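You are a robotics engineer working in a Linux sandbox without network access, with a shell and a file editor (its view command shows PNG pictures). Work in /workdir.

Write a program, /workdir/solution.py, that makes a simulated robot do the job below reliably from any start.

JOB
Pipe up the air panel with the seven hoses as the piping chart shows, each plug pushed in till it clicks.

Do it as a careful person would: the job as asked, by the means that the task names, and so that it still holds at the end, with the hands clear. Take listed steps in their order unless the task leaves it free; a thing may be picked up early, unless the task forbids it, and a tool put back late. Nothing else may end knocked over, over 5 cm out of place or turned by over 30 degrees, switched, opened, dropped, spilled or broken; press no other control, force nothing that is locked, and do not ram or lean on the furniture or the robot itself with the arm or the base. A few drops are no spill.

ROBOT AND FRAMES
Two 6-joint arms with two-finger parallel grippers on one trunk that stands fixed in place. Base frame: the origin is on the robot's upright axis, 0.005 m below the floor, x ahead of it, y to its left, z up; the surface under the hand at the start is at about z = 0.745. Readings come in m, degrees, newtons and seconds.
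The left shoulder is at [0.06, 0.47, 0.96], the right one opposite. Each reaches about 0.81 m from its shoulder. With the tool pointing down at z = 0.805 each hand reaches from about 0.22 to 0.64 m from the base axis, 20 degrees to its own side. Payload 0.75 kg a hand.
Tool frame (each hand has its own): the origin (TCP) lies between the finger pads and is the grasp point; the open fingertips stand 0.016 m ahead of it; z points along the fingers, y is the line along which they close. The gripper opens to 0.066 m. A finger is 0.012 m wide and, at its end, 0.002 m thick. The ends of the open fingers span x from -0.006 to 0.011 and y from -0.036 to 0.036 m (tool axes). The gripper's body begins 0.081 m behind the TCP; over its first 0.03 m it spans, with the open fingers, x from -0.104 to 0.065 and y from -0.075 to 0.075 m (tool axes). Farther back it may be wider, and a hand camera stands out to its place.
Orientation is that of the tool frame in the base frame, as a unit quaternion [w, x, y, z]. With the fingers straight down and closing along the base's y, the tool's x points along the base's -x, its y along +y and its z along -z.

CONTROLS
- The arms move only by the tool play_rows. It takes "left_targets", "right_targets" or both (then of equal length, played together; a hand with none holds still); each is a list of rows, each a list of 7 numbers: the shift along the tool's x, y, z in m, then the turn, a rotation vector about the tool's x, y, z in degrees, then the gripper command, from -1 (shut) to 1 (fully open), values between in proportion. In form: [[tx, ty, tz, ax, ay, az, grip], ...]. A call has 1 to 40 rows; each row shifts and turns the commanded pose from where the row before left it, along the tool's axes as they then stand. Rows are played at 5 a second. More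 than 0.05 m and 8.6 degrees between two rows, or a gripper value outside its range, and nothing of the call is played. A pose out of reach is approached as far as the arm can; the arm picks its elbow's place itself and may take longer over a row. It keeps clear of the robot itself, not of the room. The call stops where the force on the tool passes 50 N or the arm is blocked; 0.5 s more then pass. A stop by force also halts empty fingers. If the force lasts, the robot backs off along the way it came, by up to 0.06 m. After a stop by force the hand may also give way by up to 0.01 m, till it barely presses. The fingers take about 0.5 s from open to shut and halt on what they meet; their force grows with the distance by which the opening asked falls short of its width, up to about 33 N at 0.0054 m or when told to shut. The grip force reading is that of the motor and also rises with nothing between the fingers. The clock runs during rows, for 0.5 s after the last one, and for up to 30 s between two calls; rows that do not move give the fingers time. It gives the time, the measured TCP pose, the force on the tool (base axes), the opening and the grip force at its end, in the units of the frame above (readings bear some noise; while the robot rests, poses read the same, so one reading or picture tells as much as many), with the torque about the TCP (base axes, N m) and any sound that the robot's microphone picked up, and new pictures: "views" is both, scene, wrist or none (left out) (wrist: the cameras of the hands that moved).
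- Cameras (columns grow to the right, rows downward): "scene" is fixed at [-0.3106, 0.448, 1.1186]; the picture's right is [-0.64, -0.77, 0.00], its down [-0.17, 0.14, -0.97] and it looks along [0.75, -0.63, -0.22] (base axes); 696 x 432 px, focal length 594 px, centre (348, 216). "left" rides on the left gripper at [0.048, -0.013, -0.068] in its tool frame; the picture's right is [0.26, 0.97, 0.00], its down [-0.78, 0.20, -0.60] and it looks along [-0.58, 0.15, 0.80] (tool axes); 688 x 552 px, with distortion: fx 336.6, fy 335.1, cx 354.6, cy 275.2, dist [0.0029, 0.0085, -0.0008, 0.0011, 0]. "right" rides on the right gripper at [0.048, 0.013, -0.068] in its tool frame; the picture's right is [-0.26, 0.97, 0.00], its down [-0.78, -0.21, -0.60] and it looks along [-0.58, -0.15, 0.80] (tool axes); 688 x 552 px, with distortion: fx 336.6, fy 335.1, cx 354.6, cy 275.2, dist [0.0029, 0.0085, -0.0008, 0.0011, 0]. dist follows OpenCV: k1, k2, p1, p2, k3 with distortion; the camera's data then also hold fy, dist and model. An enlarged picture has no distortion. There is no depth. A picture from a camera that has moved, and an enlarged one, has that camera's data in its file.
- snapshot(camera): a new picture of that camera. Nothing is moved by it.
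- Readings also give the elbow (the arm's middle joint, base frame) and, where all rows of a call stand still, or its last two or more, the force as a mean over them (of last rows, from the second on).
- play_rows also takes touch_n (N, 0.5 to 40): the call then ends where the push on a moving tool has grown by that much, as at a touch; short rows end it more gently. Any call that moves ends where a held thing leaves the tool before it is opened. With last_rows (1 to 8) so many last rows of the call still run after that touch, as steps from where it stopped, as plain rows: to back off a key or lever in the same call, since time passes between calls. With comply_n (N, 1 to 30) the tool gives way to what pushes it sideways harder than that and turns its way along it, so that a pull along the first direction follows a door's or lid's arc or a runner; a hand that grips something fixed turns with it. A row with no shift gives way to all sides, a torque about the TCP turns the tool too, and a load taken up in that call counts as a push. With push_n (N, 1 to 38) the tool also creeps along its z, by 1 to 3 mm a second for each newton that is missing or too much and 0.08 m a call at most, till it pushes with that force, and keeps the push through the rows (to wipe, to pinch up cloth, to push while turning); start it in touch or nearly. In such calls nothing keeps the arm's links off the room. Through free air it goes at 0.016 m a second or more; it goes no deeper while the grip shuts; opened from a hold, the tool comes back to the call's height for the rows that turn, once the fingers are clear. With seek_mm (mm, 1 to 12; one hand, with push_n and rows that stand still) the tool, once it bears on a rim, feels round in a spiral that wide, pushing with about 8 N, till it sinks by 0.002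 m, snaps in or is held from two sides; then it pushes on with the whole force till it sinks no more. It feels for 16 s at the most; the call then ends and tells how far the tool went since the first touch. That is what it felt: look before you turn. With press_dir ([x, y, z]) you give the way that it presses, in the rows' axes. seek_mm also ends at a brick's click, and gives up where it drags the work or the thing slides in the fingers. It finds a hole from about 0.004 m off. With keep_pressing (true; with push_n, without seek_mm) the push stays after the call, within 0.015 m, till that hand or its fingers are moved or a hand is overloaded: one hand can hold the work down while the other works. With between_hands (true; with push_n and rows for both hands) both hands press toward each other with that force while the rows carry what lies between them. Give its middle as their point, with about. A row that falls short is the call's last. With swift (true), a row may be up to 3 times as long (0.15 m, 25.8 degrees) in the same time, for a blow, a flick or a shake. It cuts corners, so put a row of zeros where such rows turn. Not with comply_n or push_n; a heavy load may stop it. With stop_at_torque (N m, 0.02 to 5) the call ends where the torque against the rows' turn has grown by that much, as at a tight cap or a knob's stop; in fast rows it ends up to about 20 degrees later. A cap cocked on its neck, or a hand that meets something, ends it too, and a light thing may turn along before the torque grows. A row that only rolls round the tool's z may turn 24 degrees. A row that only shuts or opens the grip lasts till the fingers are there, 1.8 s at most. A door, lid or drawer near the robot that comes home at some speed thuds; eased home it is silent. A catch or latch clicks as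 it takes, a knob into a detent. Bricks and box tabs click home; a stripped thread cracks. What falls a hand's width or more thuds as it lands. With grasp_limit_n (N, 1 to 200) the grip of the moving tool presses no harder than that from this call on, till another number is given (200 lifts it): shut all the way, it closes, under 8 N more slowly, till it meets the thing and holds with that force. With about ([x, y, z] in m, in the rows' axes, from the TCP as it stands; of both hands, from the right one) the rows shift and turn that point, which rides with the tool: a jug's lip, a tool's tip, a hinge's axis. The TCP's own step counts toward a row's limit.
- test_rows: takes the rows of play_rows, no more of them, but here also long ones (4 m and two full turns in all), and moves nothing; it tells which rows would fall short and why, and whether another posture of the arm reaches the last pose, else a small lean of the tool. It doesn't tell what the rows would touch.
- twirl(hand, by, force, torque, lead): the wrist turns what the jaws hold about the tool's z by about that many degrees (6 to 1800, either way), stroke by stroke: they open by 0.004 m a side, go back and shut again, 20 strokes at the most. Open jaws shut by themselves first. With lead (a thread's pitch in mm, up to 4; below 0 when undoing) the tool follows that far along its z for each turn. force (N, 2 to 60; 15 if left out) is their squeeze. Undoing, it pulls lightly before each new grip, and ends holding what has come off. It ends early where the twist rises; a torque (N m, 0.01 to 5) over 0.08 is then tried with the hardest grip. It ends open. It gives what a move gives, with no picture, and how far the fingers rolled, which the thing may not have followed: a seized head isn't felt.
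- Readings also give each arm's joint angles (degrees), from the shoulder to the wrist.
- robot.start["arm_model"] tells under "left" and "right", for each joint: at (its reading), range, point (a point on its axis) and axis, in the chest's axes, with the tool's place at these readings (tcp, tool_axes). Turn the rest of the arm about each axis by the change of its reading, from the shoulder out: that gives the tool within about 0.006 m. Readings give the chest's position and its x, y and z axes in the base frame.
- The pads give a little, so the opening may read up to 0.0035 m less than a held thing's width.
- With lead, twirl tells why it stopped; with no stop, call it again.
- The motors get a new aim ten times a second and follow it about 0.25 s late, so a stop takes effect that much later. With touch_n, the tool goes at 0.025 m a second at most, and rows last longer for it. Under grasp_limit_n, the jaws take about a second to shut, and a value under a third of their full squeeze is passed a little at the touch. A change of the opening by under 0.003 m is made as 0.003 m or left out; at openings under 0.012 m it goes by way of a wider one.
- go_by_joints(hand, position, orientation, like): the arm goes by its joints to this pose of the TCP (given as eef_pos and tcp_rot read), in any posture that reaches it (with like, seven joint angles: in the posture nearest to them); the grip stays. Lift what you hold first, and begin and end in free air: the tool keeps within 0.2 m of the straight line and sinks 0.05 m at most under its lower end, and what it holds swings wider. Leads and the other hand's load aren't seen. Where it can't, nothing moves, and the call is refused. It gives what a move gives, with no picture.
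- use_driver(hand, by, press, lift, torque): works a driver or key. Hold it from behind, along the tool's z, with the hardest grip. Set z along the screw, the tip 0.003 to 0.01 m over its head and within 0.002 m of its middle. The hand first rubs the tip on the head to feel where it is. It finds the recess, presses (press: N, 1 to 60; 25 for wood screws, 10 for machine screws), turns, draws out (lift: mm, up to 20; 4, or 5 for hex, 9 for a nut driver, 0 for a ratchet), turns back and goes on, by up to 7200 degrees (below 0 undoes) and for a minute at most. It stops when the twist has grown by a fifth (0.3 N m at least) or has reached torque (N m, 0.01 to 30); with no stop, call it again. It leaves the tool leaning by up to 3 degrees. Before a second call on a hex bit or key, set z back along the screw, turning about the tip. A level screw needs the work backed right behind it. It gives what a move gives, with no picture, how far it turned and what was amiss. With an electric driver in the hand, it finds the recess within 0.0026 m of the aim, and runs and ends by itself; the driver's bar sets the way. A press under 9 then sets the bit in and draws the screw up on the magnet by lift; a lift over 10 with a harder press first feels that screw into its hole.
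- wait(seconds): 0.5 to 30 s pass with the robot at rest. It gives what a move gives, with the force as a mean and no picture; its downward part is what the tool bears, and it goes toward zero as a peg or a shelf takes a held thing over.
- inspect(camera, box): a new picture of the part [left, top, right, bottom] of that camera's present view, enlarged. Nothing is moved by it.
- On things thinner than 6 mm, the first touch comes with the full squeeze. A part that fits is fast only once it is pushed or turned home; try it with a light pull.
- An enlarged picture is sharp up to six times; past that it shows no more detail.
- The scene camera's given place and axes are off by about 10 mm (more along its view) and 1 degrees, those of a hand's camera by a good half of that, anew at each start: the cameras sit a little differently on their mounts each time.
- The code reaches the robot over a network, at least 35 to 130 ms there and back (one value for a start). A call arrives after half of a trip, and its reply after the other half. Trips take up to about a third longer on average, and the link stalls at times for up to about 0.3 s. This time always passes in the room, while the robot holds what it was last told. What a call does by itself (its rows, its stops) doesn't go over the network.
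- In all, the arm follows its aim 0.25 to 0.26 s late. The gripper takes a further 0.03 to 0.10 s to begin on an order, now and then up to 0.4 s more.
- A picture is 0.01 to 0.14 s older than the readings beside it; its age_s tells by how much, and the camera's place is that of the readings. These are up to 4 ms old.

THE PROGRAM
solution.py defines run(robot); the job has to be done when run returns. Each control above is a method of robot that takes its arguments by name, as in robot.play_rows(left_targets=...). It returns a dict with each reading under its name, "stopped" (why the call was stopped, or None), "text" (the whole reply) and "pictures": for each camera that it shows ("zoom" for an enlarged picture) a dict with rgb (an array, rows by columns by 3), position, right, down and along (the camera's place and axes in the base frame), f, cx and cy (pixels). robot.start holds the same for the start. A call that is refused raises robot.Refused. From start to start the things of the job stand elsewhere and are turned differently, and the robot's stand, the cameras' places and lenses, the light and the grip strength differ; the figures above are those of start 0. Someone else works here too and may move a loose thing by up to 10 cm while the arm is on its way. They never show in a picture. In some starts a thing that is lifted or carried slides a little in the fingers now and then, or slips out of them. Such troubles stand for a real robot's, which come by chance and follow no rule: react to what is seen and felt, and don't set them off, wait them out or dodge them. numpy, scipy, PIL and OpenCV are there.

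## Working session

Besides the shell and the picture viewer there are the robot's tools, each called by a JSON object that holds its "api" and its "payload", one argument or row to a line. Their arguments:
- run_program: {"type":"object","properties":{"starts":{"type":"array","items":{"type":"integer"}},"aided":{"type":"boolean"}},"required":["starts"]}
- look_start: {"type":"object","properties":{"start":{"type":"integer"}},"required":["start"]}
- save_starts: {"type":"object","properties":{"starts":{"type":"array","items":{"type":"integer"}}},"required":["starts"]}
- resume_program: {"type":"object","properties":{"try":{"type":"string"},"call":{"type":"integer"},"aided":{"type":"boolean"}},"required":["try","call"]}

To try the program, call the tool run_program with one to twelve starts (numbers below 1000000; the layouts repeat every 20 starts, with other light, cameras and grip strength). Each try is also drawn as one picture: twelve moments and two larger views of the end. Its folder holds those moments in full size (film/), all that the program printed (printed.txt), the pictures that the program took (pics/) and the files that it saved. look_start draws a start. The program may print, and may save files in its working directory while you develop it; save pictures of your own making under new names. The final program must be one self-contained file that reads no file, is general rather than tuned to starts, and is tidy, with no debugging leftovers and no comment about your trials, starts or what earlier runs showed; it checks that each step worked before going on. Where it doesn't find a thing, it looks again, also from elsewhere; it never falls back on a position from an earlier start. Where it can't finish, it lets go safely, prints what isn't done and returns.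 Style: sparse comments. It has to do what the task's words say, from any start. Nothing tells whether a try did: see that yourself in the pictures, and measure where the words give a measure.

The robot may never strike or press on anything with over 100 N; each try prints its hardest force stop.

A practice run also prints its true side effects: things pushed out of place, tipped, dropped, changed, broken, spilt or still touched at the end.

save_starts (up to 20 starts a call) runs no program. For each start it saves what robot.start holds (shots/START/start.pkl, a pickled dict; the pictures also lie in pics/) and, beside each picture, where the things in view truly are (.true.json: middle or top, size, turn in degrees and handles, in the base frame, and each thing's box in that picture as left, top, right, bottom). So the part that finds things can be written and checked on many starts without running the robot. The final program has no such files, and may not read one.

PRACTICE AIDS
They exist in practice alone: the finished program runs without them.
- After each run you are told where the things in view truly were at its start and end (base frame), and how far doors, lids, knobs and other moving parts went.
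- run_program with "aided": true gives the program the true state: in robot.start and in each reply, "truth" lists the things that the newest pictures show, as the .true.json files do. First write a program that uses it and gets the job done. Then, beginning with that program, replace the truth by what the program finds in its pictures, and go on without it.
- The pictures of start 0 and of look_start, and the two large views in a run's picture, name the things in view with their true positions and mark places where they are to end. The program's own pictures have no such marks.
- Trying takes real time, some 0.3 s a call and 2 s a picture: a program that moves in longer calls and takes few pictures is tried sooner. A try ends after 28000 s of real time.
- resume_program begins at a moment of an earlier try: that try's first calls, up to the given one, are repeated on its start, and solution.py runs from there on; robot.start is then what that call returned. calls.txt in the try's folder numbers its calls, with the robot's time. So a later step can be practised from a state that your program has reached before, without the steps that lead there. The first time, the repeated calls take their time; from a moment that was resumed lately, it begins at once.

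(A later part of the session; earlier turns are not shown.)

View /workdir/tmp/m1.png

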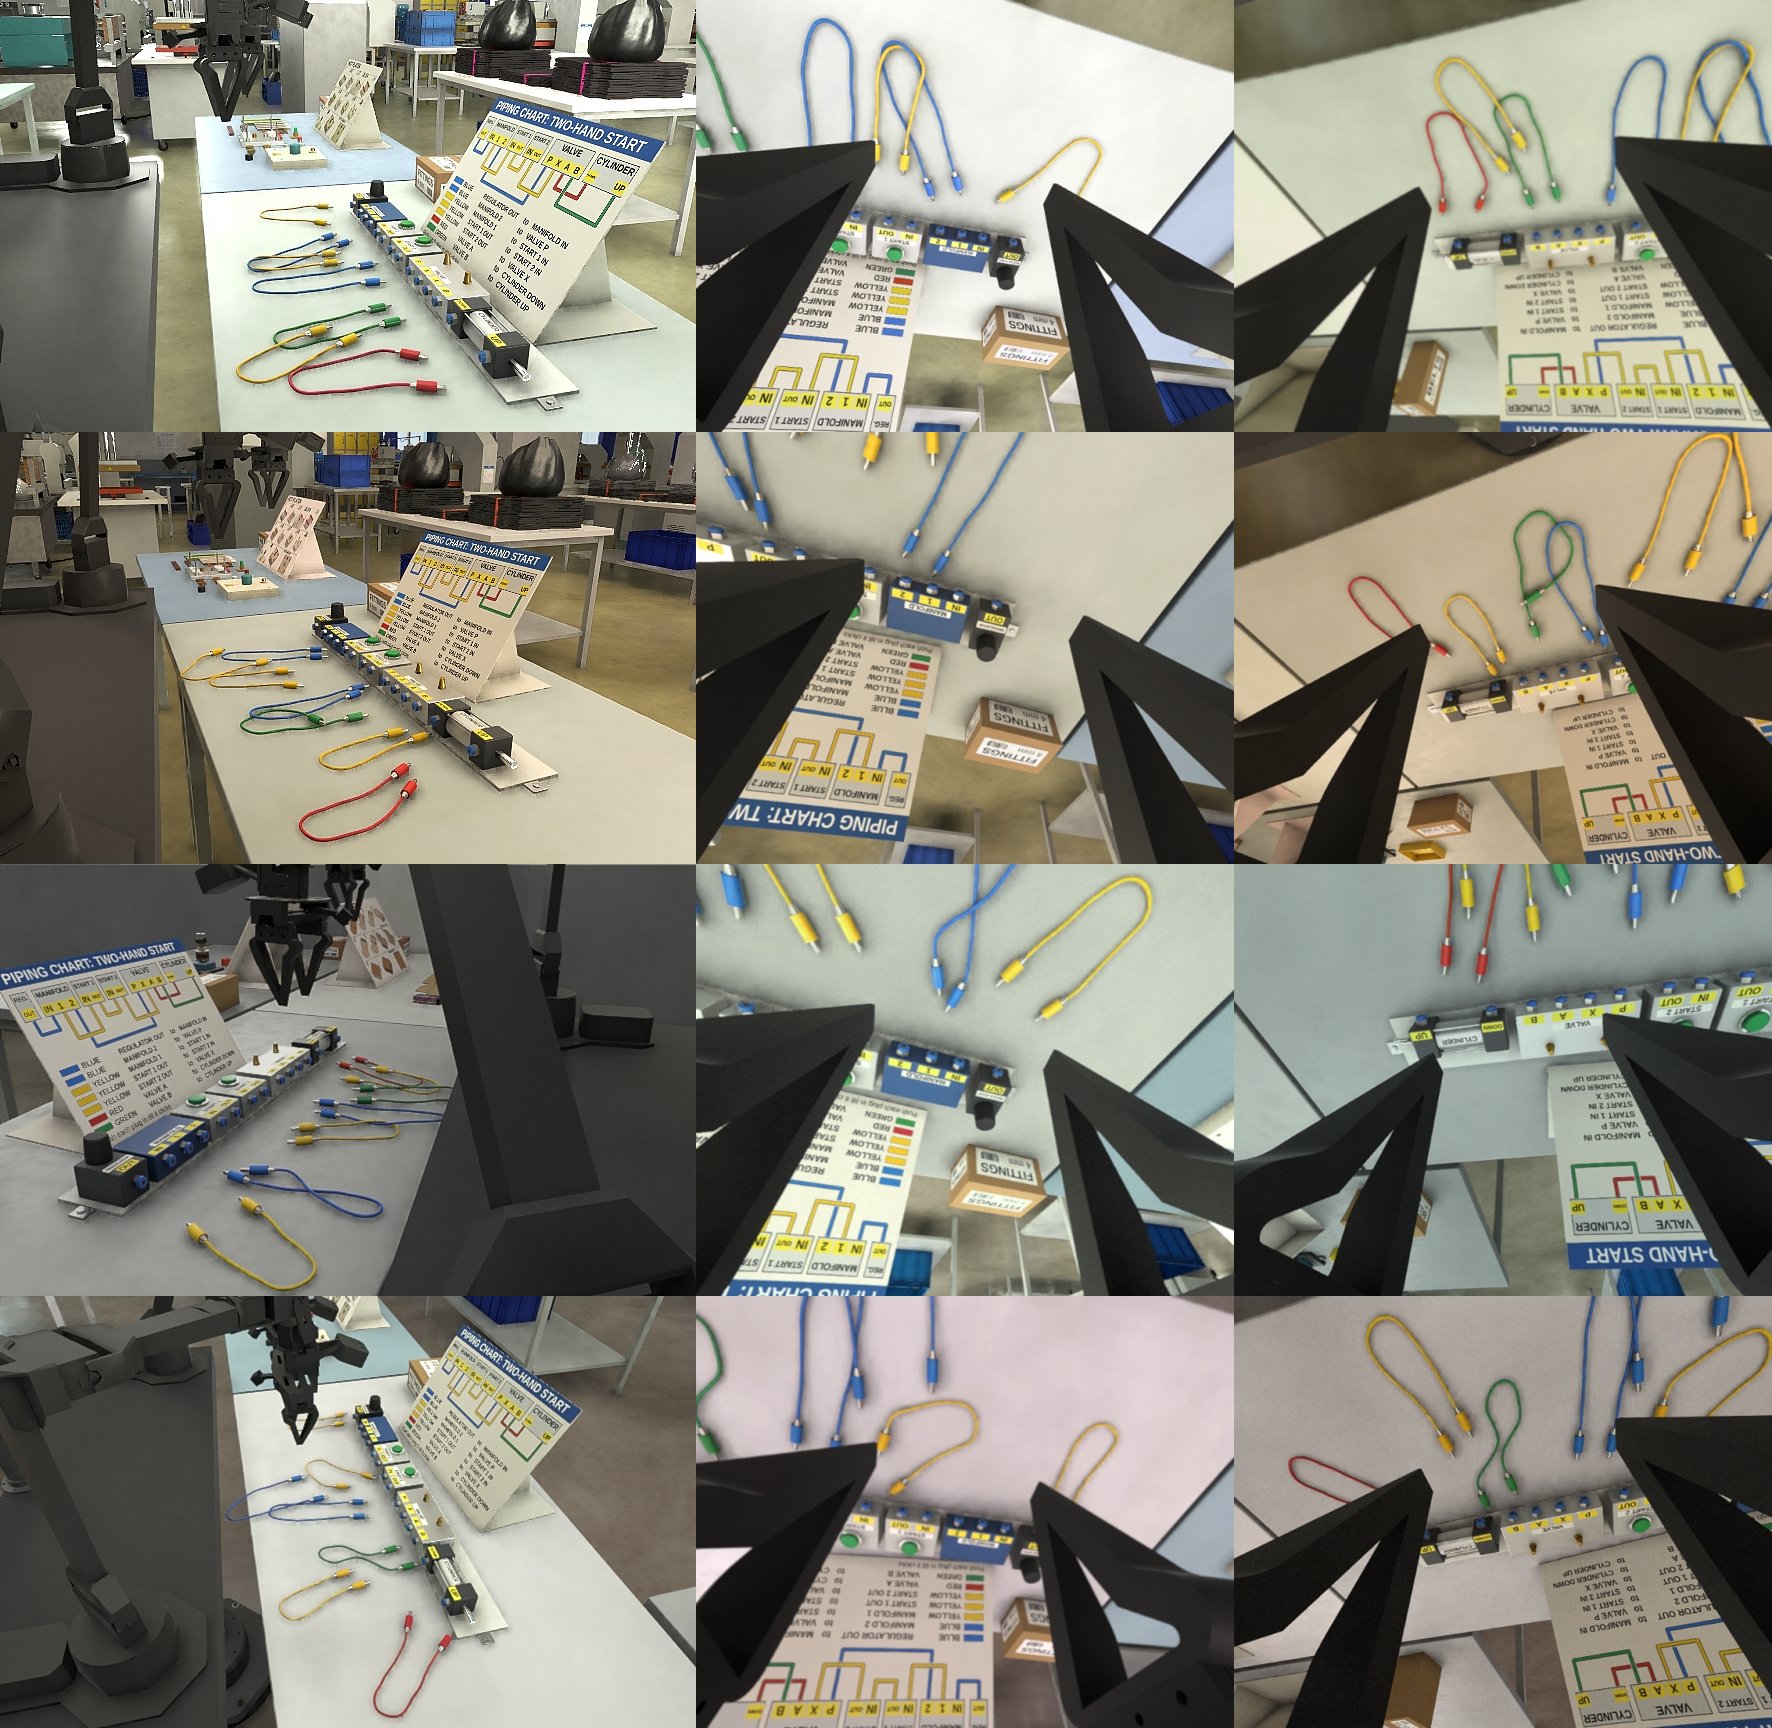

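View /workdir/tmp/m2.png

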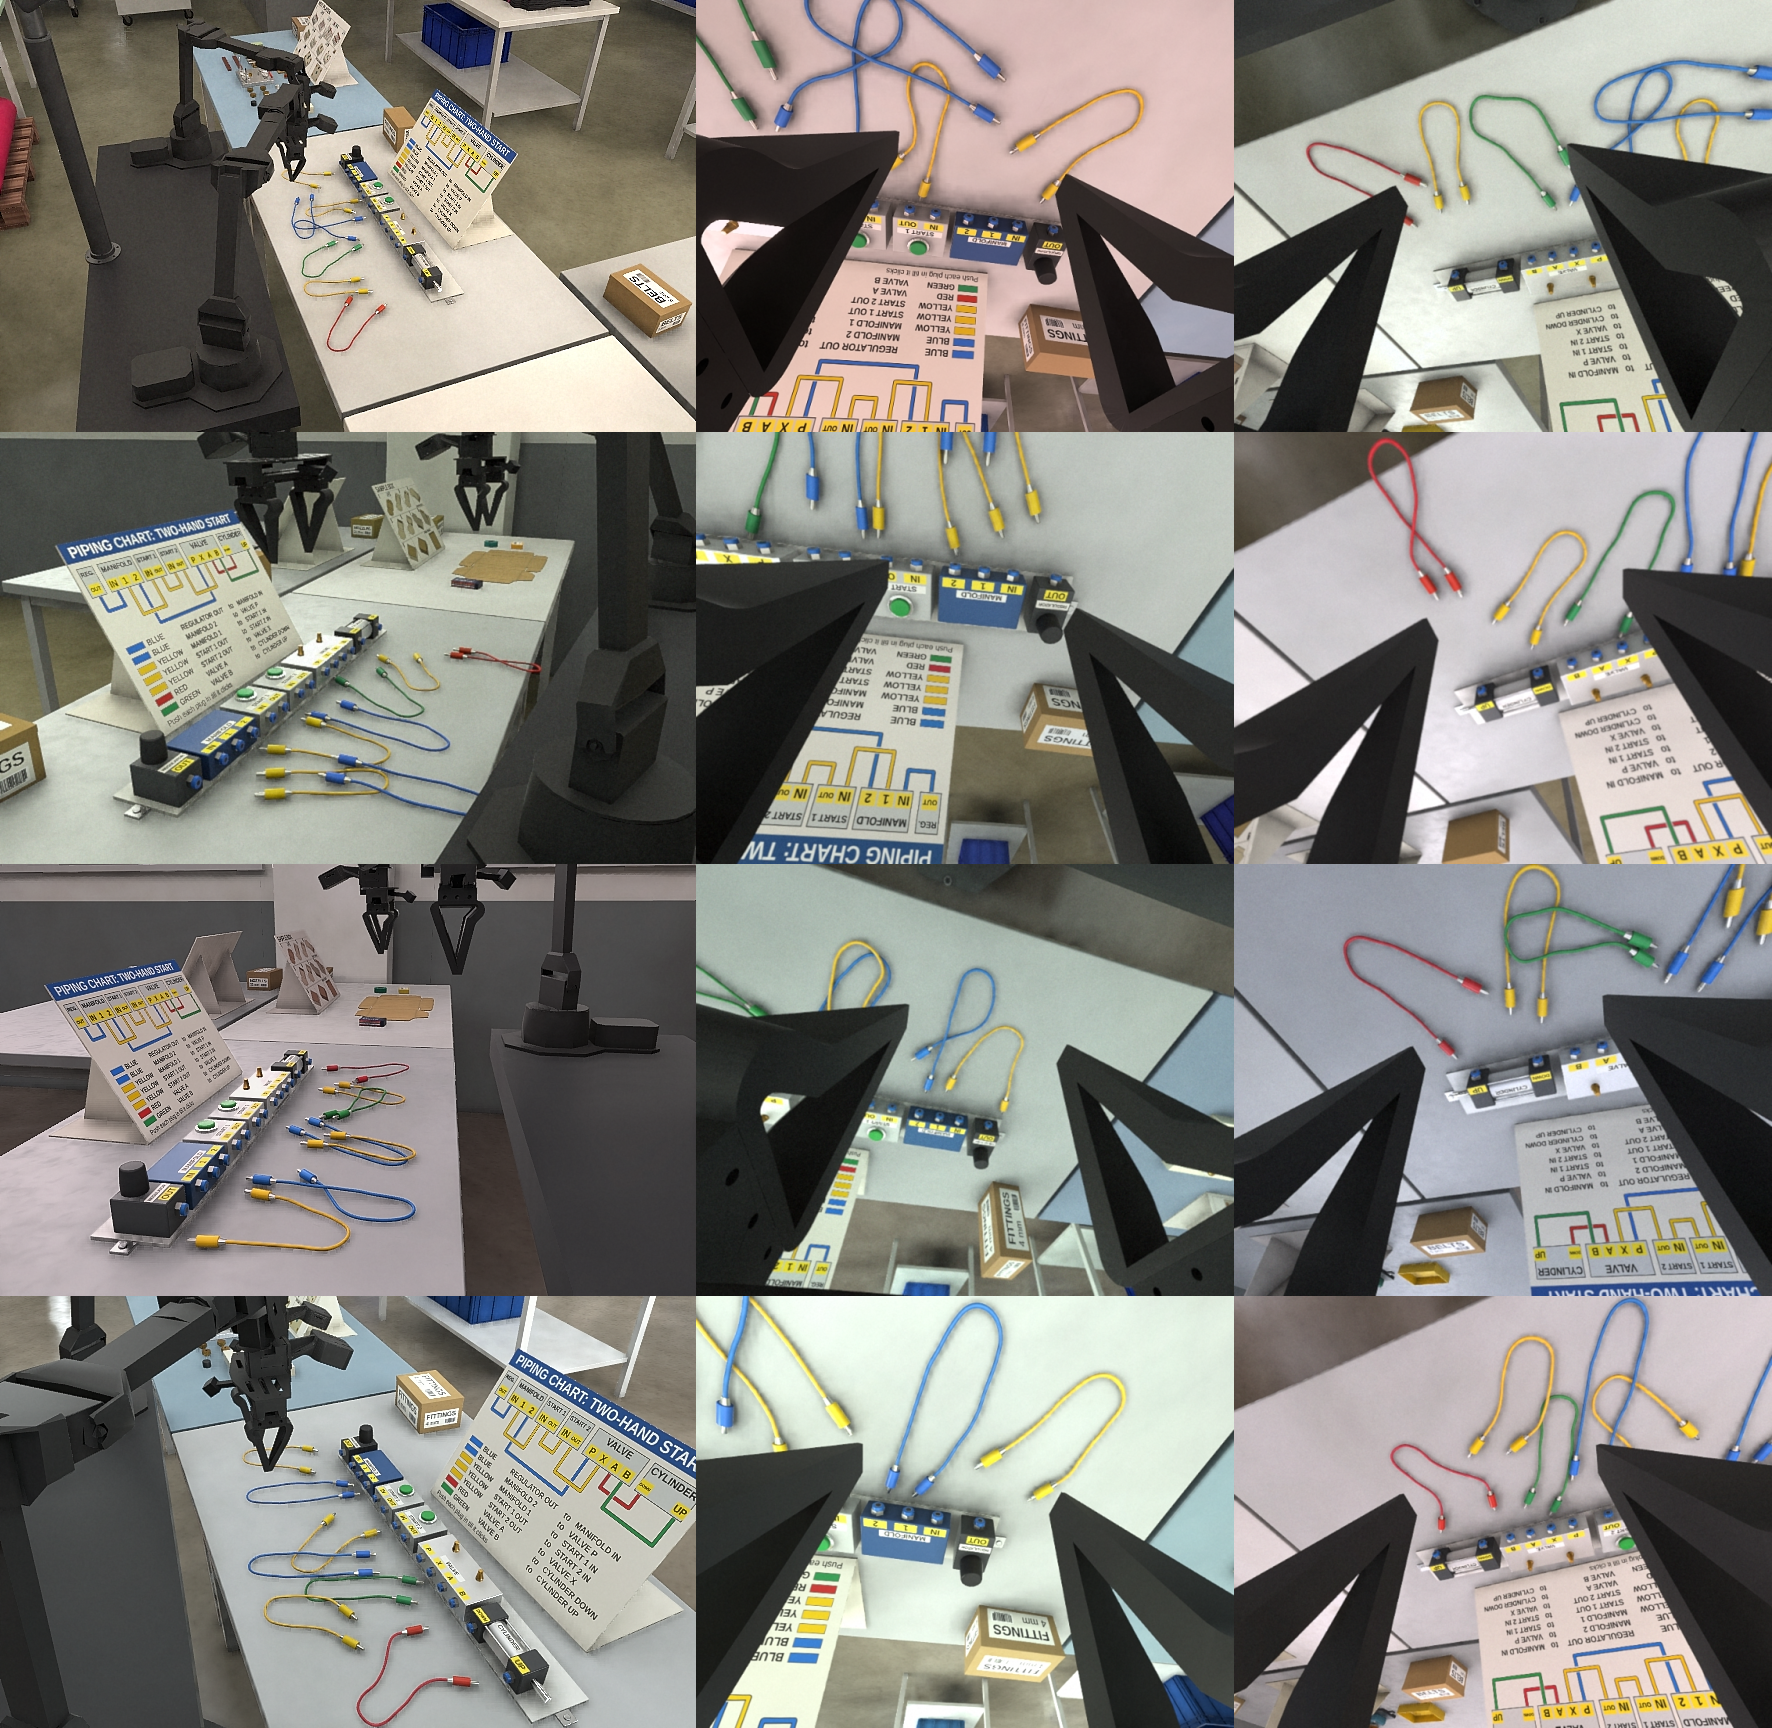

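View /workdir/tmp/m3.png

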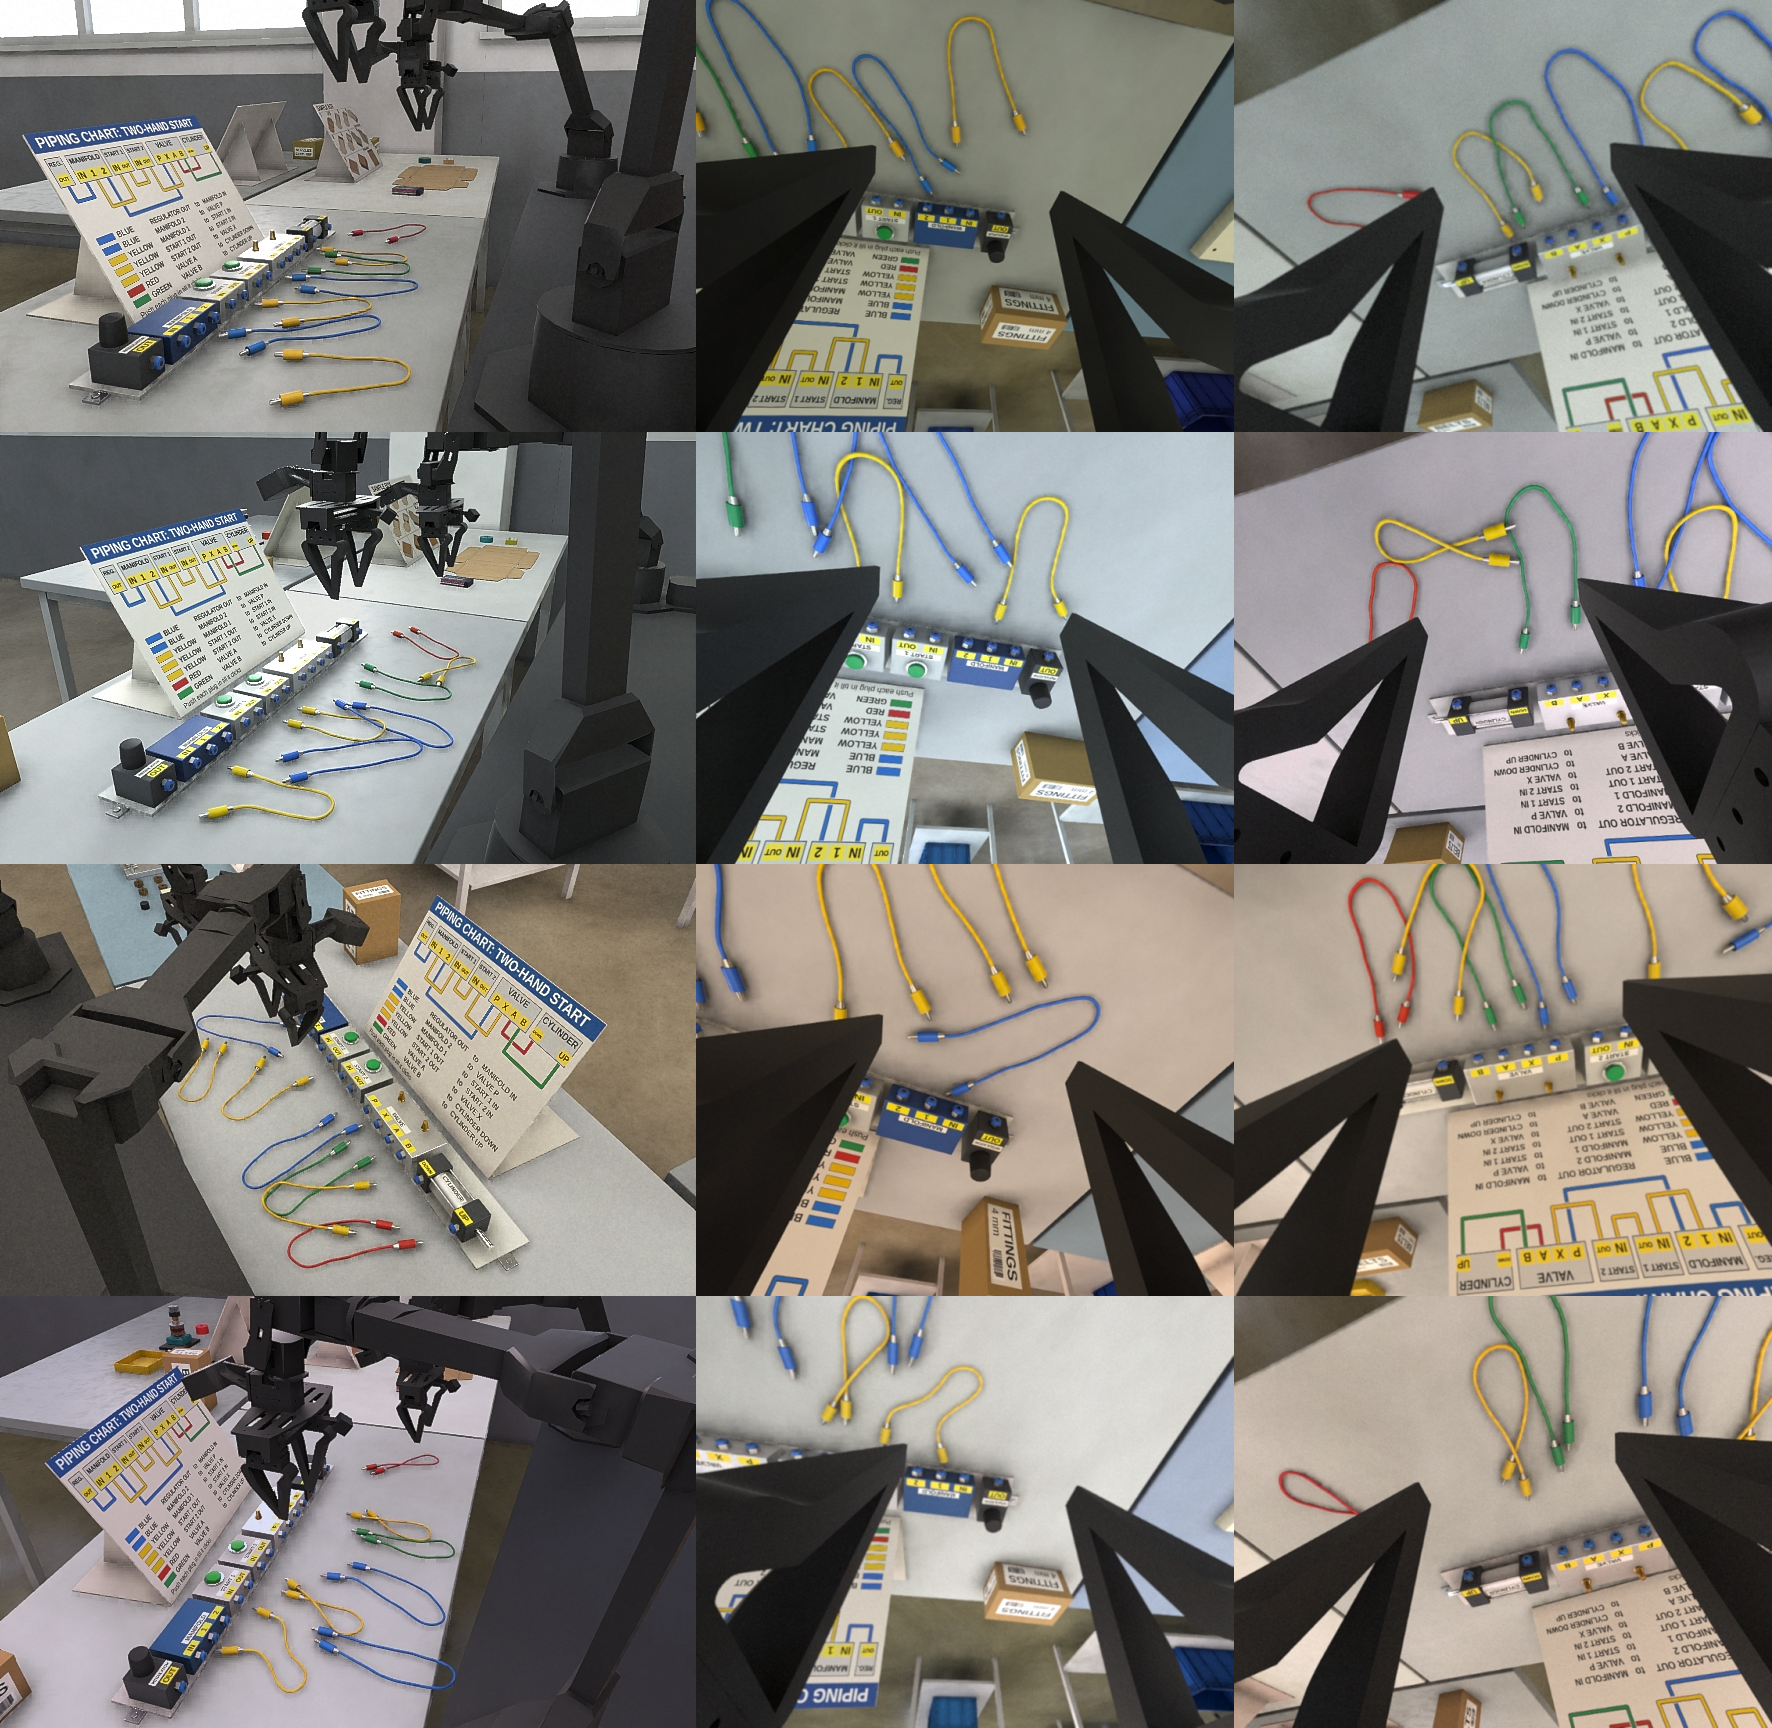

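View /workdir/tmp/m4.png

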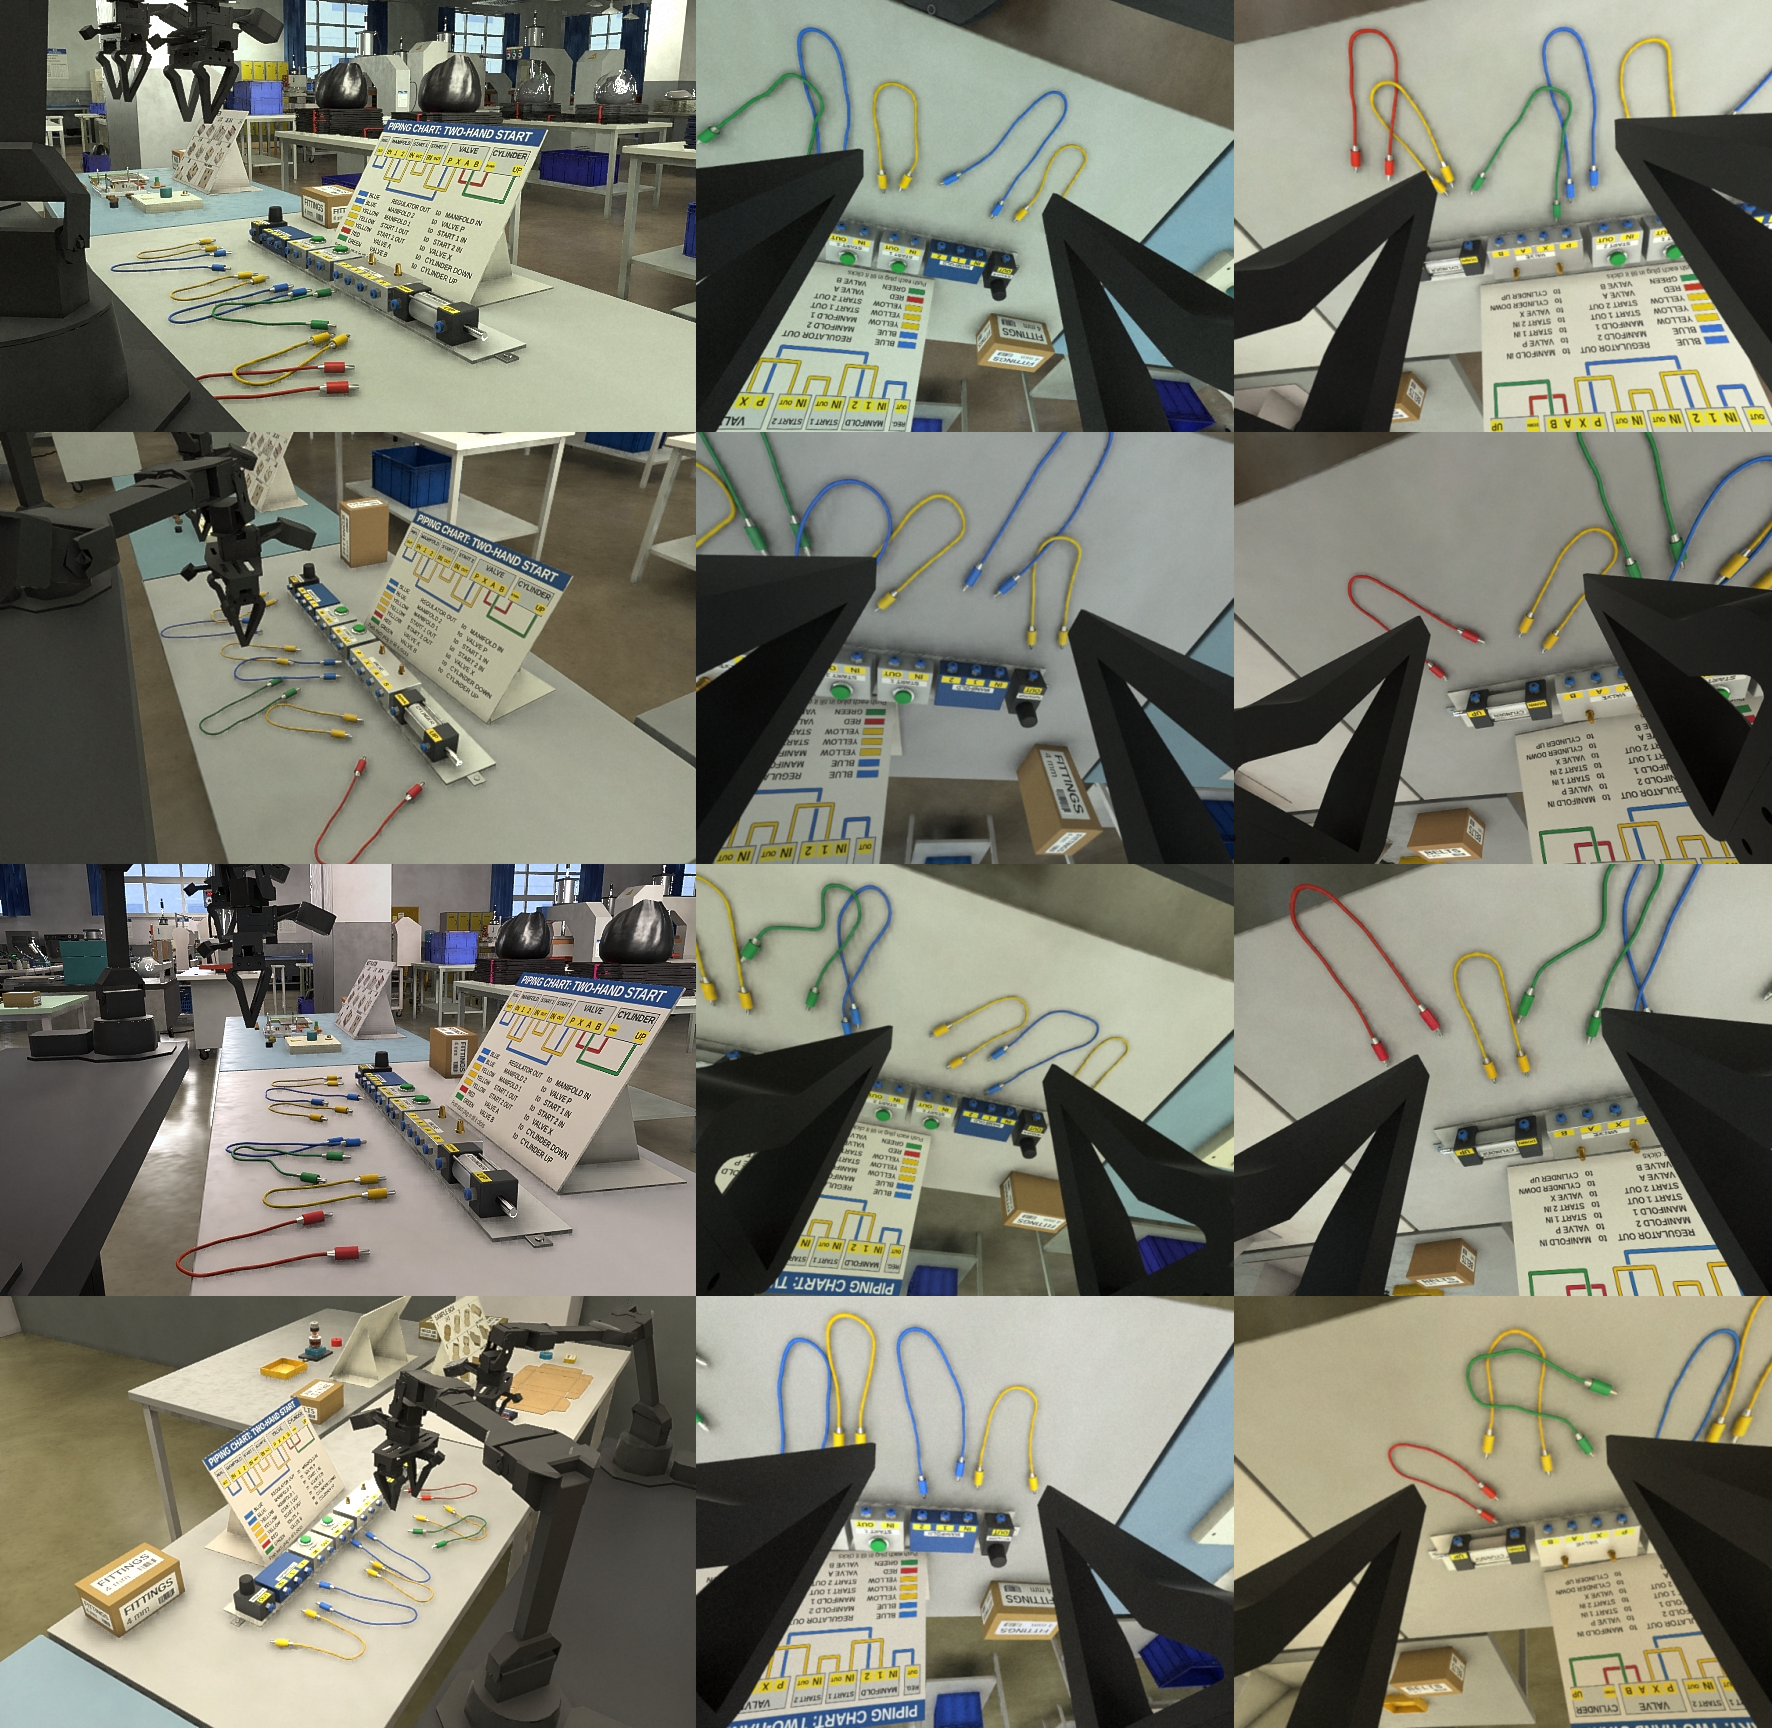

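```bash
cd /workdir; python -c "
import json,glob,pickle,numpy as np
names=set()
for i in range(20):
    th={}
    for f in glob.glob(f'shots/{i}/pics/*.true.json'):
        for t in json.load(open(f))['things']:
            th[(t['name'],tuple(t['centre']))]=t
            names.add(t['name'])
    s=pickle.load(open(f'shots/{i}/start.pkl','rb'))
    pl=[t for t in th.values() if 'plug' in t['name']]
    c=np.array([t['centre'] for t in pl])
    print(i,len(pl),set(tuple(t['size']) for t in pl),c.min(0),c.max(0),sorted(int(t['yaw']) for t in pl), s['chest position'], np.round(s['arm_model']['left']['point'][1],3),np.round(s['arm_model']['right']['point'][1],3))
    for h in ['left','right']:
        p=s['pictures'][h]
        from scipy.spatial.transform import Rotation as R
        q=s[h+'_tcp_rot']; M=R.from_quat([*q[1:],q[0]]).as_matrix()
        print('     ',h,p['rgb'].shape,p['f'],p['cx'],p['cy'],p.get('dist'),p.get('model'),np.round(M.T@(p['position']-s[h+'_eef_pos']),4),np.round(M.T@p['along'],3))
print(names)
"
```

```text
0 10 {(0.014, 0.014, 0.047)} [ 0.406 -0.426  0.752] [0.489 0.137 0.752] [-118, -110, -104, -102, -96, -85, -82, -79, -76, -68] [0.0001, -0.0001, 0.9599] [0.06 0.47 0.  ] [ 0.06 -0.47  0.  ]
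      left (552, 688, 3) 336.6 354.6 275.2 [ 0.0029  0.0085 -0.0008  0.0011  0.    ] radial [ 0.0483 -0.013  -0.0675] [-0.577  0.153  0.802]
      right (552, 688, 3) 336.6 354.6 275.2 [ 0.0029  0.0085 -0.0008  0.0011  0.    ] radial [ 0.0468  0.013  -0.0673] [-0.578 -0.151  0.802]
1 10 {(0.014, 0.014, 0.046)} [ 0.394 -0.072  0.745] [0.536 0.436 0.745] [-144, -112, -97, -77, -77, -73, -72, -72, -71, -63] [-0.0001, -0.0002, 0.9601] [0.06 0.47 0.  ] [ 0.06 -0.47  0.  ]
      left (552, 688, 3) 336.6 354.6 275.2 [ 0.0029  0.0085 -0.0008  0.0011  0.    ] radial [ 0.0484 -0.0128 -0.0678] [-0.578  0.152  0.802]
      right (552, 688, 3) 336.6 354.6 275.2 [ 0.0029  0.0085 -0.0008  0.0011  0.    ] radial [ 0.0466  0.013  -0.0671] [-0.577 -0.154  0.802]
2 10 {(0.014, 0.014, 0.046)} [ 0.395 -0.206  0.742] [0.534 0.361 0.742] [-124, -103, -103, -86, -82, -80, -79, -75, -62, -58] [-0.0, 0.0002, 0.9599] [0.06 0.47 0.  ] [ 0.06 -0.47  0.  ]
      left (552, 688, 3) 336.6 354.6 275.2 [ 0.0029  0.0085 -0.0008  0.0011  0.    ] radial [ 0.0483 -0.0129 -0.0679] [-0.578  0.152  0.802]
      right (552, 688, 3) 336.6 354.6 275.2 [ 0.0029  0.0085 -0.0008  0.0011  0.    ] radial [ 0.0468  0.013  -0.067 ] [-0.577 -0.154  0.802]
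3 10 {(0.014, 0.014, 0.047)} [ 0.351 -0.368  0.743] [0.511 0.224 0.743] [-104, -102, -94, -92, -88, -84, -77, -70, -15, 1] [0.0, 0.0, 0.9599] [0.06 0.47 0.  ] [ 0.06 -0.47  0.  ]
      left (552, 688, 3) 336.6 354.6 275.2 [ 0.0029  0.0085 -0.0008  0.0011  0.    ] radial [ 0.0486 -0.0131 -0.0677] [-0.578  0.154  0.802]
      right (552, 688, 3) 336.6 354.6 275.2 [ 0.0029  0.0085 -0.0008  0.0011  0.    ] radial [ 0.0466  0.0133 -0.0673] [-0.579 -0.152  0.801]
4 10 {(0.013, 0.013, 0.044)} [ 0.395 -0.139  0.737] [0.541 0.452 0.737] [-132, -111, -97, -92, -91, -84, -73, -67, -66, -64] [0.0002, -0.0, 0.9599] [0.06 0.47 0.  ] [ 0.06 -0.47  0.  ]
      left (552, 688, 3) 336.6 354.6 275.2 [ 0.0029  0.0085 -0.0008  0.0011  0.    ] radial [ 0.0483 -0.0132 -0.0678] [-0.577  0.152  0.802]
      right (552, 688, 3) 336.6 354.6 275.2 [ 0.0029  0.0085 -0.0008  0.0011  0.    ] radial [ 0.0466  0.0131 -0.0672] [-0.577 -0.155  0.802]
5 10 {(0.013, 0.013, 0.045)} [ 0.298 -0.161  0.74 ] [0.549 0.336 0.74 ] [-116, -105, -105, -103, -86, -80, -76, -72, -68, -56] [-0.0002, 0.0, 0.9598] [0.06 0.47 0.  ] [ 0.06 -0.47  0.  ]
      left (552, 688, 3) 336.6 354.6 275.2 [ 0.0029  0.0085 -0.0008  0.0011  0.    ] radial [ 0.0484 -0.0132 -0.0676] [-0.576  0.153  0.803]
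      right (552, 688, 3) 336.6 354.6 275.2 [ 0.0029  0.0085 -0.0008  0.0011  0.    ] radial [ 0.047   0.0131 -0.0674] [-0.576 -0.154  0.803]
6 10 {(0.014, 0.014, 0.046)} [ 0.347 -0.43   0.748] [0.436 0.166 0.748] [-124, -120, -107, -102, -95, -91, -86, -73, -62, -60] [0.0, 0.0, 0.9601] [0.06 0.47 0.  ] [ 0.06 -0.47  0.  ]
      left (552, 688, 3) 336.6 354.6 275.2 [ 0.0029  0.0085 -0.0008  0.0011  0.    ] radial [ 0.0481 -0.0131 -0.0678] [-0.577  0.152  0.803]
      right (552, 688, 3) 336.6 354.6 275.2 [ 0.0029  0.0085 -0.0008  0.0011  0.    ] radial [ 0.0469  0.0134 -0.067 ] [-0.577 -0.154  0.802]
7 10 {(0.013, 0.013, 0.045)} [ 0.358 -0.344  0.739] [0.529 0.269 0.739] [-128, -102, -101, -101, -88, -85, -82, -80, -79, -78] [-0.0, -0.0, 0.96] [0.06 0.47 0.  ] [ 0.06 -0.47  0.  ]
      left (552, 688, 3) 336.6 354.6 275.2 [ 0.0029  0.0085 -0.0008  0.0011  0.    ] radial [ 0.0485 -0.0131 -0.0678] [-0.577  0.154  0.802]
      right (552, 688, 3) 336.6 354.6 275.2 [ 0.0029  0.0085 -0.0008  0.0011  0.    ] radial [ 0.0466  0.0133 -0.0676] [-0.577 -0.152  0.803]
8 10 {(0.013, 0.013, 0.044)} [ 0.354 -0.242  0.75 ] [0.53  0.347 0.75 ] [-131, -130, -118, -106, -104, -97, -95, -91, -24, -17] [-0.0001, -0.0001, 0.96] [0.06 0.47 0.  ] [ 0.06 -0.47  0.  ]
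      left (552, 688, 3) 336.6 354.6 275.2 [ 0.0029  0.0085 -0.0008  0.0011  0.    ] radial [ 0.0485 -0.0129 -0.0677] [-0.577  0.151  0.802]
      right (552, 688, 3) 336.6 354.6 275.2 [ 0.0029  0.0085 -0.0008  0.0011  0.    ] radial [ 0.0461  0.0131 -0.0674] [-0.576 -0.154  0.803]
9 10 {(0.014, 0.014, 0.046)} [ 0.39  -0.1    0.743] [0.527 0.426 0.743] [-141, -118, -97, -88, -85, -83, -80, -64, -54, -54] [0.0, 0.0002, 0.9599] [0.06 0.47 0.  ] [ 0.06 -0.47  0.  ]
      left (552, 688, 3) 336.6 354.6 275.2 [ 0.0029  0.0085 -0.0008  0.0011  0.    ] radial [ 0.0481 -0.0128 -0.068 ] [-0.577  0.155  0.802]
      right (552, 688, 3) 336.6 354.6 275.2 [ 0.0029  0.0085 -0.0008  0.0011  0.    ] radial [ 0.0467  0.0131 -0.0673] [-0.578 -0.152  0.802]
10 10 {(0.013, 0.013, 0.045)} [ 0.449 -0.366  0.754] [0.537 0.219 0.754] [-130, -120, -119, -103, -101, -100, -95, -91, -88, -84] [-0.0002, -0.0, 0.96] [0.06 0.47 0.  ] [ 0.06 -0.47  0.  ]
      left (552, 688, 3) 336.6 354.6 275.2 [ 0.0029  0.0085 -0.0008  0.0011  0.    ] radial [ 0.0483 -0.013  -0.0675] [-0.577  0.153  0.802]
      right (552, 688, 3) 336.6 354.6 275.2 [ 0.0029  0.0085 -0.0008  0.0011  0.    ] radial [ 0.0466  0.013  -0.0674] [-0.576 -0.153  0.803]
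11 10 {(0.013, 0.013, 0.044)} [ 0.406 -0.25   0.745] [0.52  0.305 0.745] [-152, -143, -129, -126, -119, -105, -104, -98, -84, -51] [0.0001, 0.0001, 0.96] [0.06 0.47 0.  ] [ 0.06 -0.47  0.  ]
      left (552, 688, 3) 336.6 354.6 275.2 [ 0.0029  0.0085 -0.0008  0.0011  0.    ] radial [ 0.0481 -0.0131 -0.068 ] [-0.577  0.153  0.802]
      right (552, 688, 3) 336.6 354.6 275.2 [ 0.0029  0.0085 -0.0008  0.0011  0.    ] radial [ 0.0466  0.0132 -0.0672] [-0.577 -0.153  0.802]
12 10 {(0.013, 0.013, 0.045)} [ 0.374 -0.11   0.745] [0.553 0.419 0.745] [-86, -86, -81, -71, -68, -63, -51, -49, -48, -23] [0.0, -0.0002, 0.96] [0.06 0.47 0.  ] [ 0.06 -0.47  0.  ]
      left (552, 688, 3) 336.6 354.6 275.2 [ 0.0029  0.0085 -0.0008  0.0011  0.    ] radial [ 0.0483 -0.0129 -0.0676] [-0.576  0.152  0.803]
      right (552, 688, 3) 336.6 354.6 275.2 [ 0.0029  0.0085 -0.0008  0.0011  0.    ] radial [ 0.0464  0.0129 -0.0671] [-0.577 -0.153  0.802]
13 10 {(0.013, 0.013, 0.043)} [ 0.347 -0.077  0.739] [0.51  0.421 0.739] [-114, -87, -85, -84, -78, -42, -38, -35, -17, 6] [0.0, 0.0, 0.96] [0.06 0.47 0.  ] [ 0.06 -0.47  0.  ]
      left (552, 688, 3) 336.6 354.6 275.2 [ 0.0029  0.0085 -0.0008  0.0011  0.    ] radial [ 0.0481 -0.0134 -0.0679] [-0.578  0.153  0.801]
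      right (552, 688, 3) 336.6 354.6 275.2 [ 0.0029  0.0085 -0.0008  0.0011  0.    ] radial [ 0.0467  0.013  -0.0672] [-0.578 -0.153  0.801]
14 10 {(0.013, 0.013, 0.045)} [ 0.333 -0.361  0.739] [0.513 0.16  0.739] [-161, -135, -133, -117, -93, -90, -78, -51, -43, -38] [0.0, 0.0001, 0.9599] [0.06 0.47 0.  ] [ 0.06 -0.47  0.  ]
      left (552, 688, 3) 336.6 354.6 275.2 [ 0.0029  0.0085 -0.0008  0.0011  0.    ] radial [ 0.0484 -0.013  -0.0679] [-0.576  0.154  0.803]
      right (552, 688, 3) 336.6 354.6 275.2 [ 0.0029  0.0085 -0.0008  0.0011  0.    ] radial [ 0.0468  0.013  -0.0673] [-0.578 -0.151  0.802]
15 10 {(0.013, 0.013, 0.043)} [ 0.382 -0.055  0.747] [0.514 0.365 0.747] [-122, -115, -99, -94, -92, -89, -86, -85, -75, -63] [-0.0003, -0.0001, 0.9599] [0.06 0.47 0.  ] [ 0.06 -0.47  0.  ]
      left (552, 688, 3) 336.6 354.6 275.2 [ 0.0029  0.0085 -0.0008  0.0011  0.    ] radial [ 0.048 -0.013 -0.068] [-0.576  0.155  0.803]
      right (552, 688, 3) 336.6 354.6 275.2 [ 0.0029  0.0085 -0.0008  0.0011  0.    ] radial [ 0.0461  0.013  -0.0674] [-0.576 -0.153  0.803]
16 10 {(0.013, 0.013, 0.043)} [ 0.419 -0.305  0.738] [0.495 0.3   0.738] [-137, -109, -109, -103, -94, -94, -89, -89, -82, -71] [-0.0, 0.0001, 0.96] [0.06 0.47 0.  ] [ 0.06 -0.47  0.  ]
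      left (552, 688, 3) 336.6 354.6 275.2 [ 0.0029  0.0085 -0.0008  0.0011  0.    ] radial [ 0.0481 -0.013  -0.0678] [-0.577  0.152  0.802]
      right (552, 688, 3) 336.6 354.6 275.2 [ 0.0029  0.0085 -0.0008  0.0011  0.    ] radial [ 0.0466  0.013  -0.0676] [-0.577 -0.154  0.802]
17 10 {(0.013, 0.013, 0.044)} [ 0.428 -0.106  0.737] [0.542 0.443 0.738] [-131, -127, -127, -126, -122, -111, -111, -108, -71, -70] [0.0, -0.0, 0.9601] [0.06 0.47 0.  ] [ 0.06 -0.47  0.  ]
      left (552, 688, 3) 336.6 354.6 275.2 [ 0.0029  0.0085 -0.0008  0.0011  0.    ] radial [ 0.0484 -0.0132 -0.0679] [-0.577  0.153  0.802]
      right (552, 688, 3) 336.6 354.6 275.2 [ 0.0029  0.0085 -0.0008  0.0011  0.    ] radial [ 0.0465  0.0132 -0.0674] [-0.577 -0.153  0.802]
18 10 {(0.014, 0.014, 0.046)} [ 0.452 -0.168  0.746] [0.548 0.496 0.747] [-134, -129, -129, -123, -103, -98, -89, -89, -80, -76] [-0.0, 0.0003, 0.96] [0.06 0.47 0.  ] [ 0.06 -0.47  0.  ]
      left (552, 688, 3) 336.6 354.6 275.2 [ 0.0029  0.0085 -0.0008  0.0011  0.    ] radial [ 0.0478 -0.0127 -0.0677] [-0.578  0.151  0.802]
      right (552, 688, 3) 336.6 354.6 275.2 [ 0.0029  0.0085 -0.0008  0.0011  0.    ] radial [ 0.0466  0.0131 -0.0673] [-0.577 -0.154  0.802]
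19 10 {(0.014, 0.014, 0.045)} [ 0.439 -0.141  0.75 ] [0.563 0.467 0.75 ] [-111, -105, -105, -97, -94, -90, -86, -85, -78, -65] [-0.0001, 0.0, 0.9601] [0.06 0.47 0.  ] [ 0.06 -0.47  0.  ]
      left (552, 688, 3) 336.6 354.6 275.2 [ 0.0029  0.0085 -0.0008  0.0011  0.    ] radial [ 0.0484 -0.0132 -0.0677] [-0.578  0.151  0.802]
      right (552, 688, 3) 336.6 354.6 275.2 [ 0.0029  0.0085 -0.0008  0.0011  0.    ] radial [ 0.0467  0.013  -0.0669] [-0.578 -0.154  0.802]
{'blue hose', 'blue plug', 'red plug', 'yellow plug', 'red hose', 'yellow hose'}
```

```bash
cd /workdir; cat > solution.py <<'EOF'
import numpy as np, pickle, time, os
from scipy.spatial.transform import Rotation as Rot

def pose(r,h):
    q=r[h+'_tcp_rot']
    return np.array(r[h+'_eef_pos']), Rot.from_quat([*q[1:],q[0]]).as_matrix()
DOWN=np.diag([-1.,1,-1])
def ori(yaw=0,pitch=0,roll=0):
    return Rot.from_euler('ZXY',[yaw,roll,-pitch],degrees=True).as_matrix()@DOWN
def rows(p0,R0,p1,R1,g,step=0.03,ang=7,hold=2):
    w=Rot.from_matrix(R0.T@R1).as_rotvec()
    n=int(max(1,np.ceil(np.linalg.norm(p1-p0)/step),np.ceil(np.degrees(np.linalg.norm(w))/ang)))
    out=[];R=R0
    for i in range(n):
        out.append([*map(float,R.T@(p1-p0)/n),*map(float,np.degrees(w)/n),g])
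        R=R@Rot.from_rotvec(w/n).as_matrix()
    return out+[[0,0,0,0,0,0,g]]*hold
def run(robot):
    log=[]
    st={'r':robot.start}
    print(os.getcwd(),os.listdir('.'))
    def call(name,**k):
        t=time.time()
        r=getattr(robot,name)(**k)
        log.append((name,k,r))
        print('##',name,{a:b for a,b in k.items() if 'targets' not in a},round(time.time()-t,2))
        if 'left_eef_pos' in r: st['r']=r
        return r
    def go(h,p,R,g=1,**k):
        p0,R0=pose(st['r'],h)
        r=call('play_rows',**{h+'_targets':rows(p0,R0,np.array(p),R,g)},**k)
        p1,R1=pose(r,h)
        print('err mm',np.round((p1-p)*1000,1),'deg',np.round(Rot.from_matrix(R1@R.T).as_rotvec(degrees=True),1),r[h+'_force'],r['stopped'],r[h+'_joint angles'])
        return r
    r=go('left',[0.40,0.12,0.90],ori(0,0),views='both')
    print(r['text']); print(r.keys())
    r=go('left',[0.45,0.10,0.84],ori(0,0),views='both')
    r=call('inspect',camera='left',box=[230,180,460,364]); print(r['text']); print({k:v for k,v in r['pictures']['zoom'].items() if k!='rgb'},r['pictures']['zoom']['rgb'].shape)
    r=go('left',[0.45,0.10,0.81],ori(0,25),views='both')
    r=call('inspect',camera='left',box=[230,180,460,364])
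    r=call('inspect',camera='left',box=[300,230,415,322])
    r=go('left',[0.45,0.10,0.81],ori(0,25),g=-1,views='both')
    r=call('inspect',camera='scene',box=[160,20,340,200])
    r=call('inspect',camera='scene',box=[100,240,216,330])
    for i in range(3):
        p0,R0=pose(st['r'],'left')
        r=call('play_rows',left_targets=[[0,0,0,0,0,0,-1]]*2)
        print(np.round((pose(r,'left')[0]-p0)*1000,2),r['left_force'])
    for d in [[1,0,0],[1,0,0],[1,0,0],[-1,0,0],[-1,0,0],[-1,0,0],[-3,0,0],[3,0,0],[0,1,0],[0,1,0],[0,1,0],[0,-1,0],[0,-1,0],[0,-1,0],[0,-3,0],[0,3,0],[0,0,1],[0,0,1],[0,0,1],[0,0,3],[0,0,-1],[0,0,-1],[0,0,-1],[0,0,-3]]:
        p0,R0=pose(st['r'],'left')
        r=call('play_rows',left_targets=[[*map(float,R0.T@np.array(d)/1000),0,0,0,-1],[0,0,0,0,0,0,-1]])
        print(d,np.round((pose(r,'left')[0]-p0)*1000,2),r['left_force'],r['time_s'])
    r=go('left',[0.35,0.20,1.0],ori(0,0),views='both')
    r=go('right',[0.44,-0.35,0.84],ori(0,20),views='both')
    r=go('right',[0.44,-0.20,0.84],ori(0,20),views='both')
    r=go('right',[0.44,-0.05,0.84],ori(0,20),views='both')
    r=go('right',[0.35,-0.20,1.0],ori(0,-30),views='both')
    r=call('test_rows',left_targets=[[-0.3,-0.3,0.2,0,0,0,1]]); print(r['text'])
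    pickle.dump(log,open('log.pkl','wb'))
EOF
```

```text
(no output)
```

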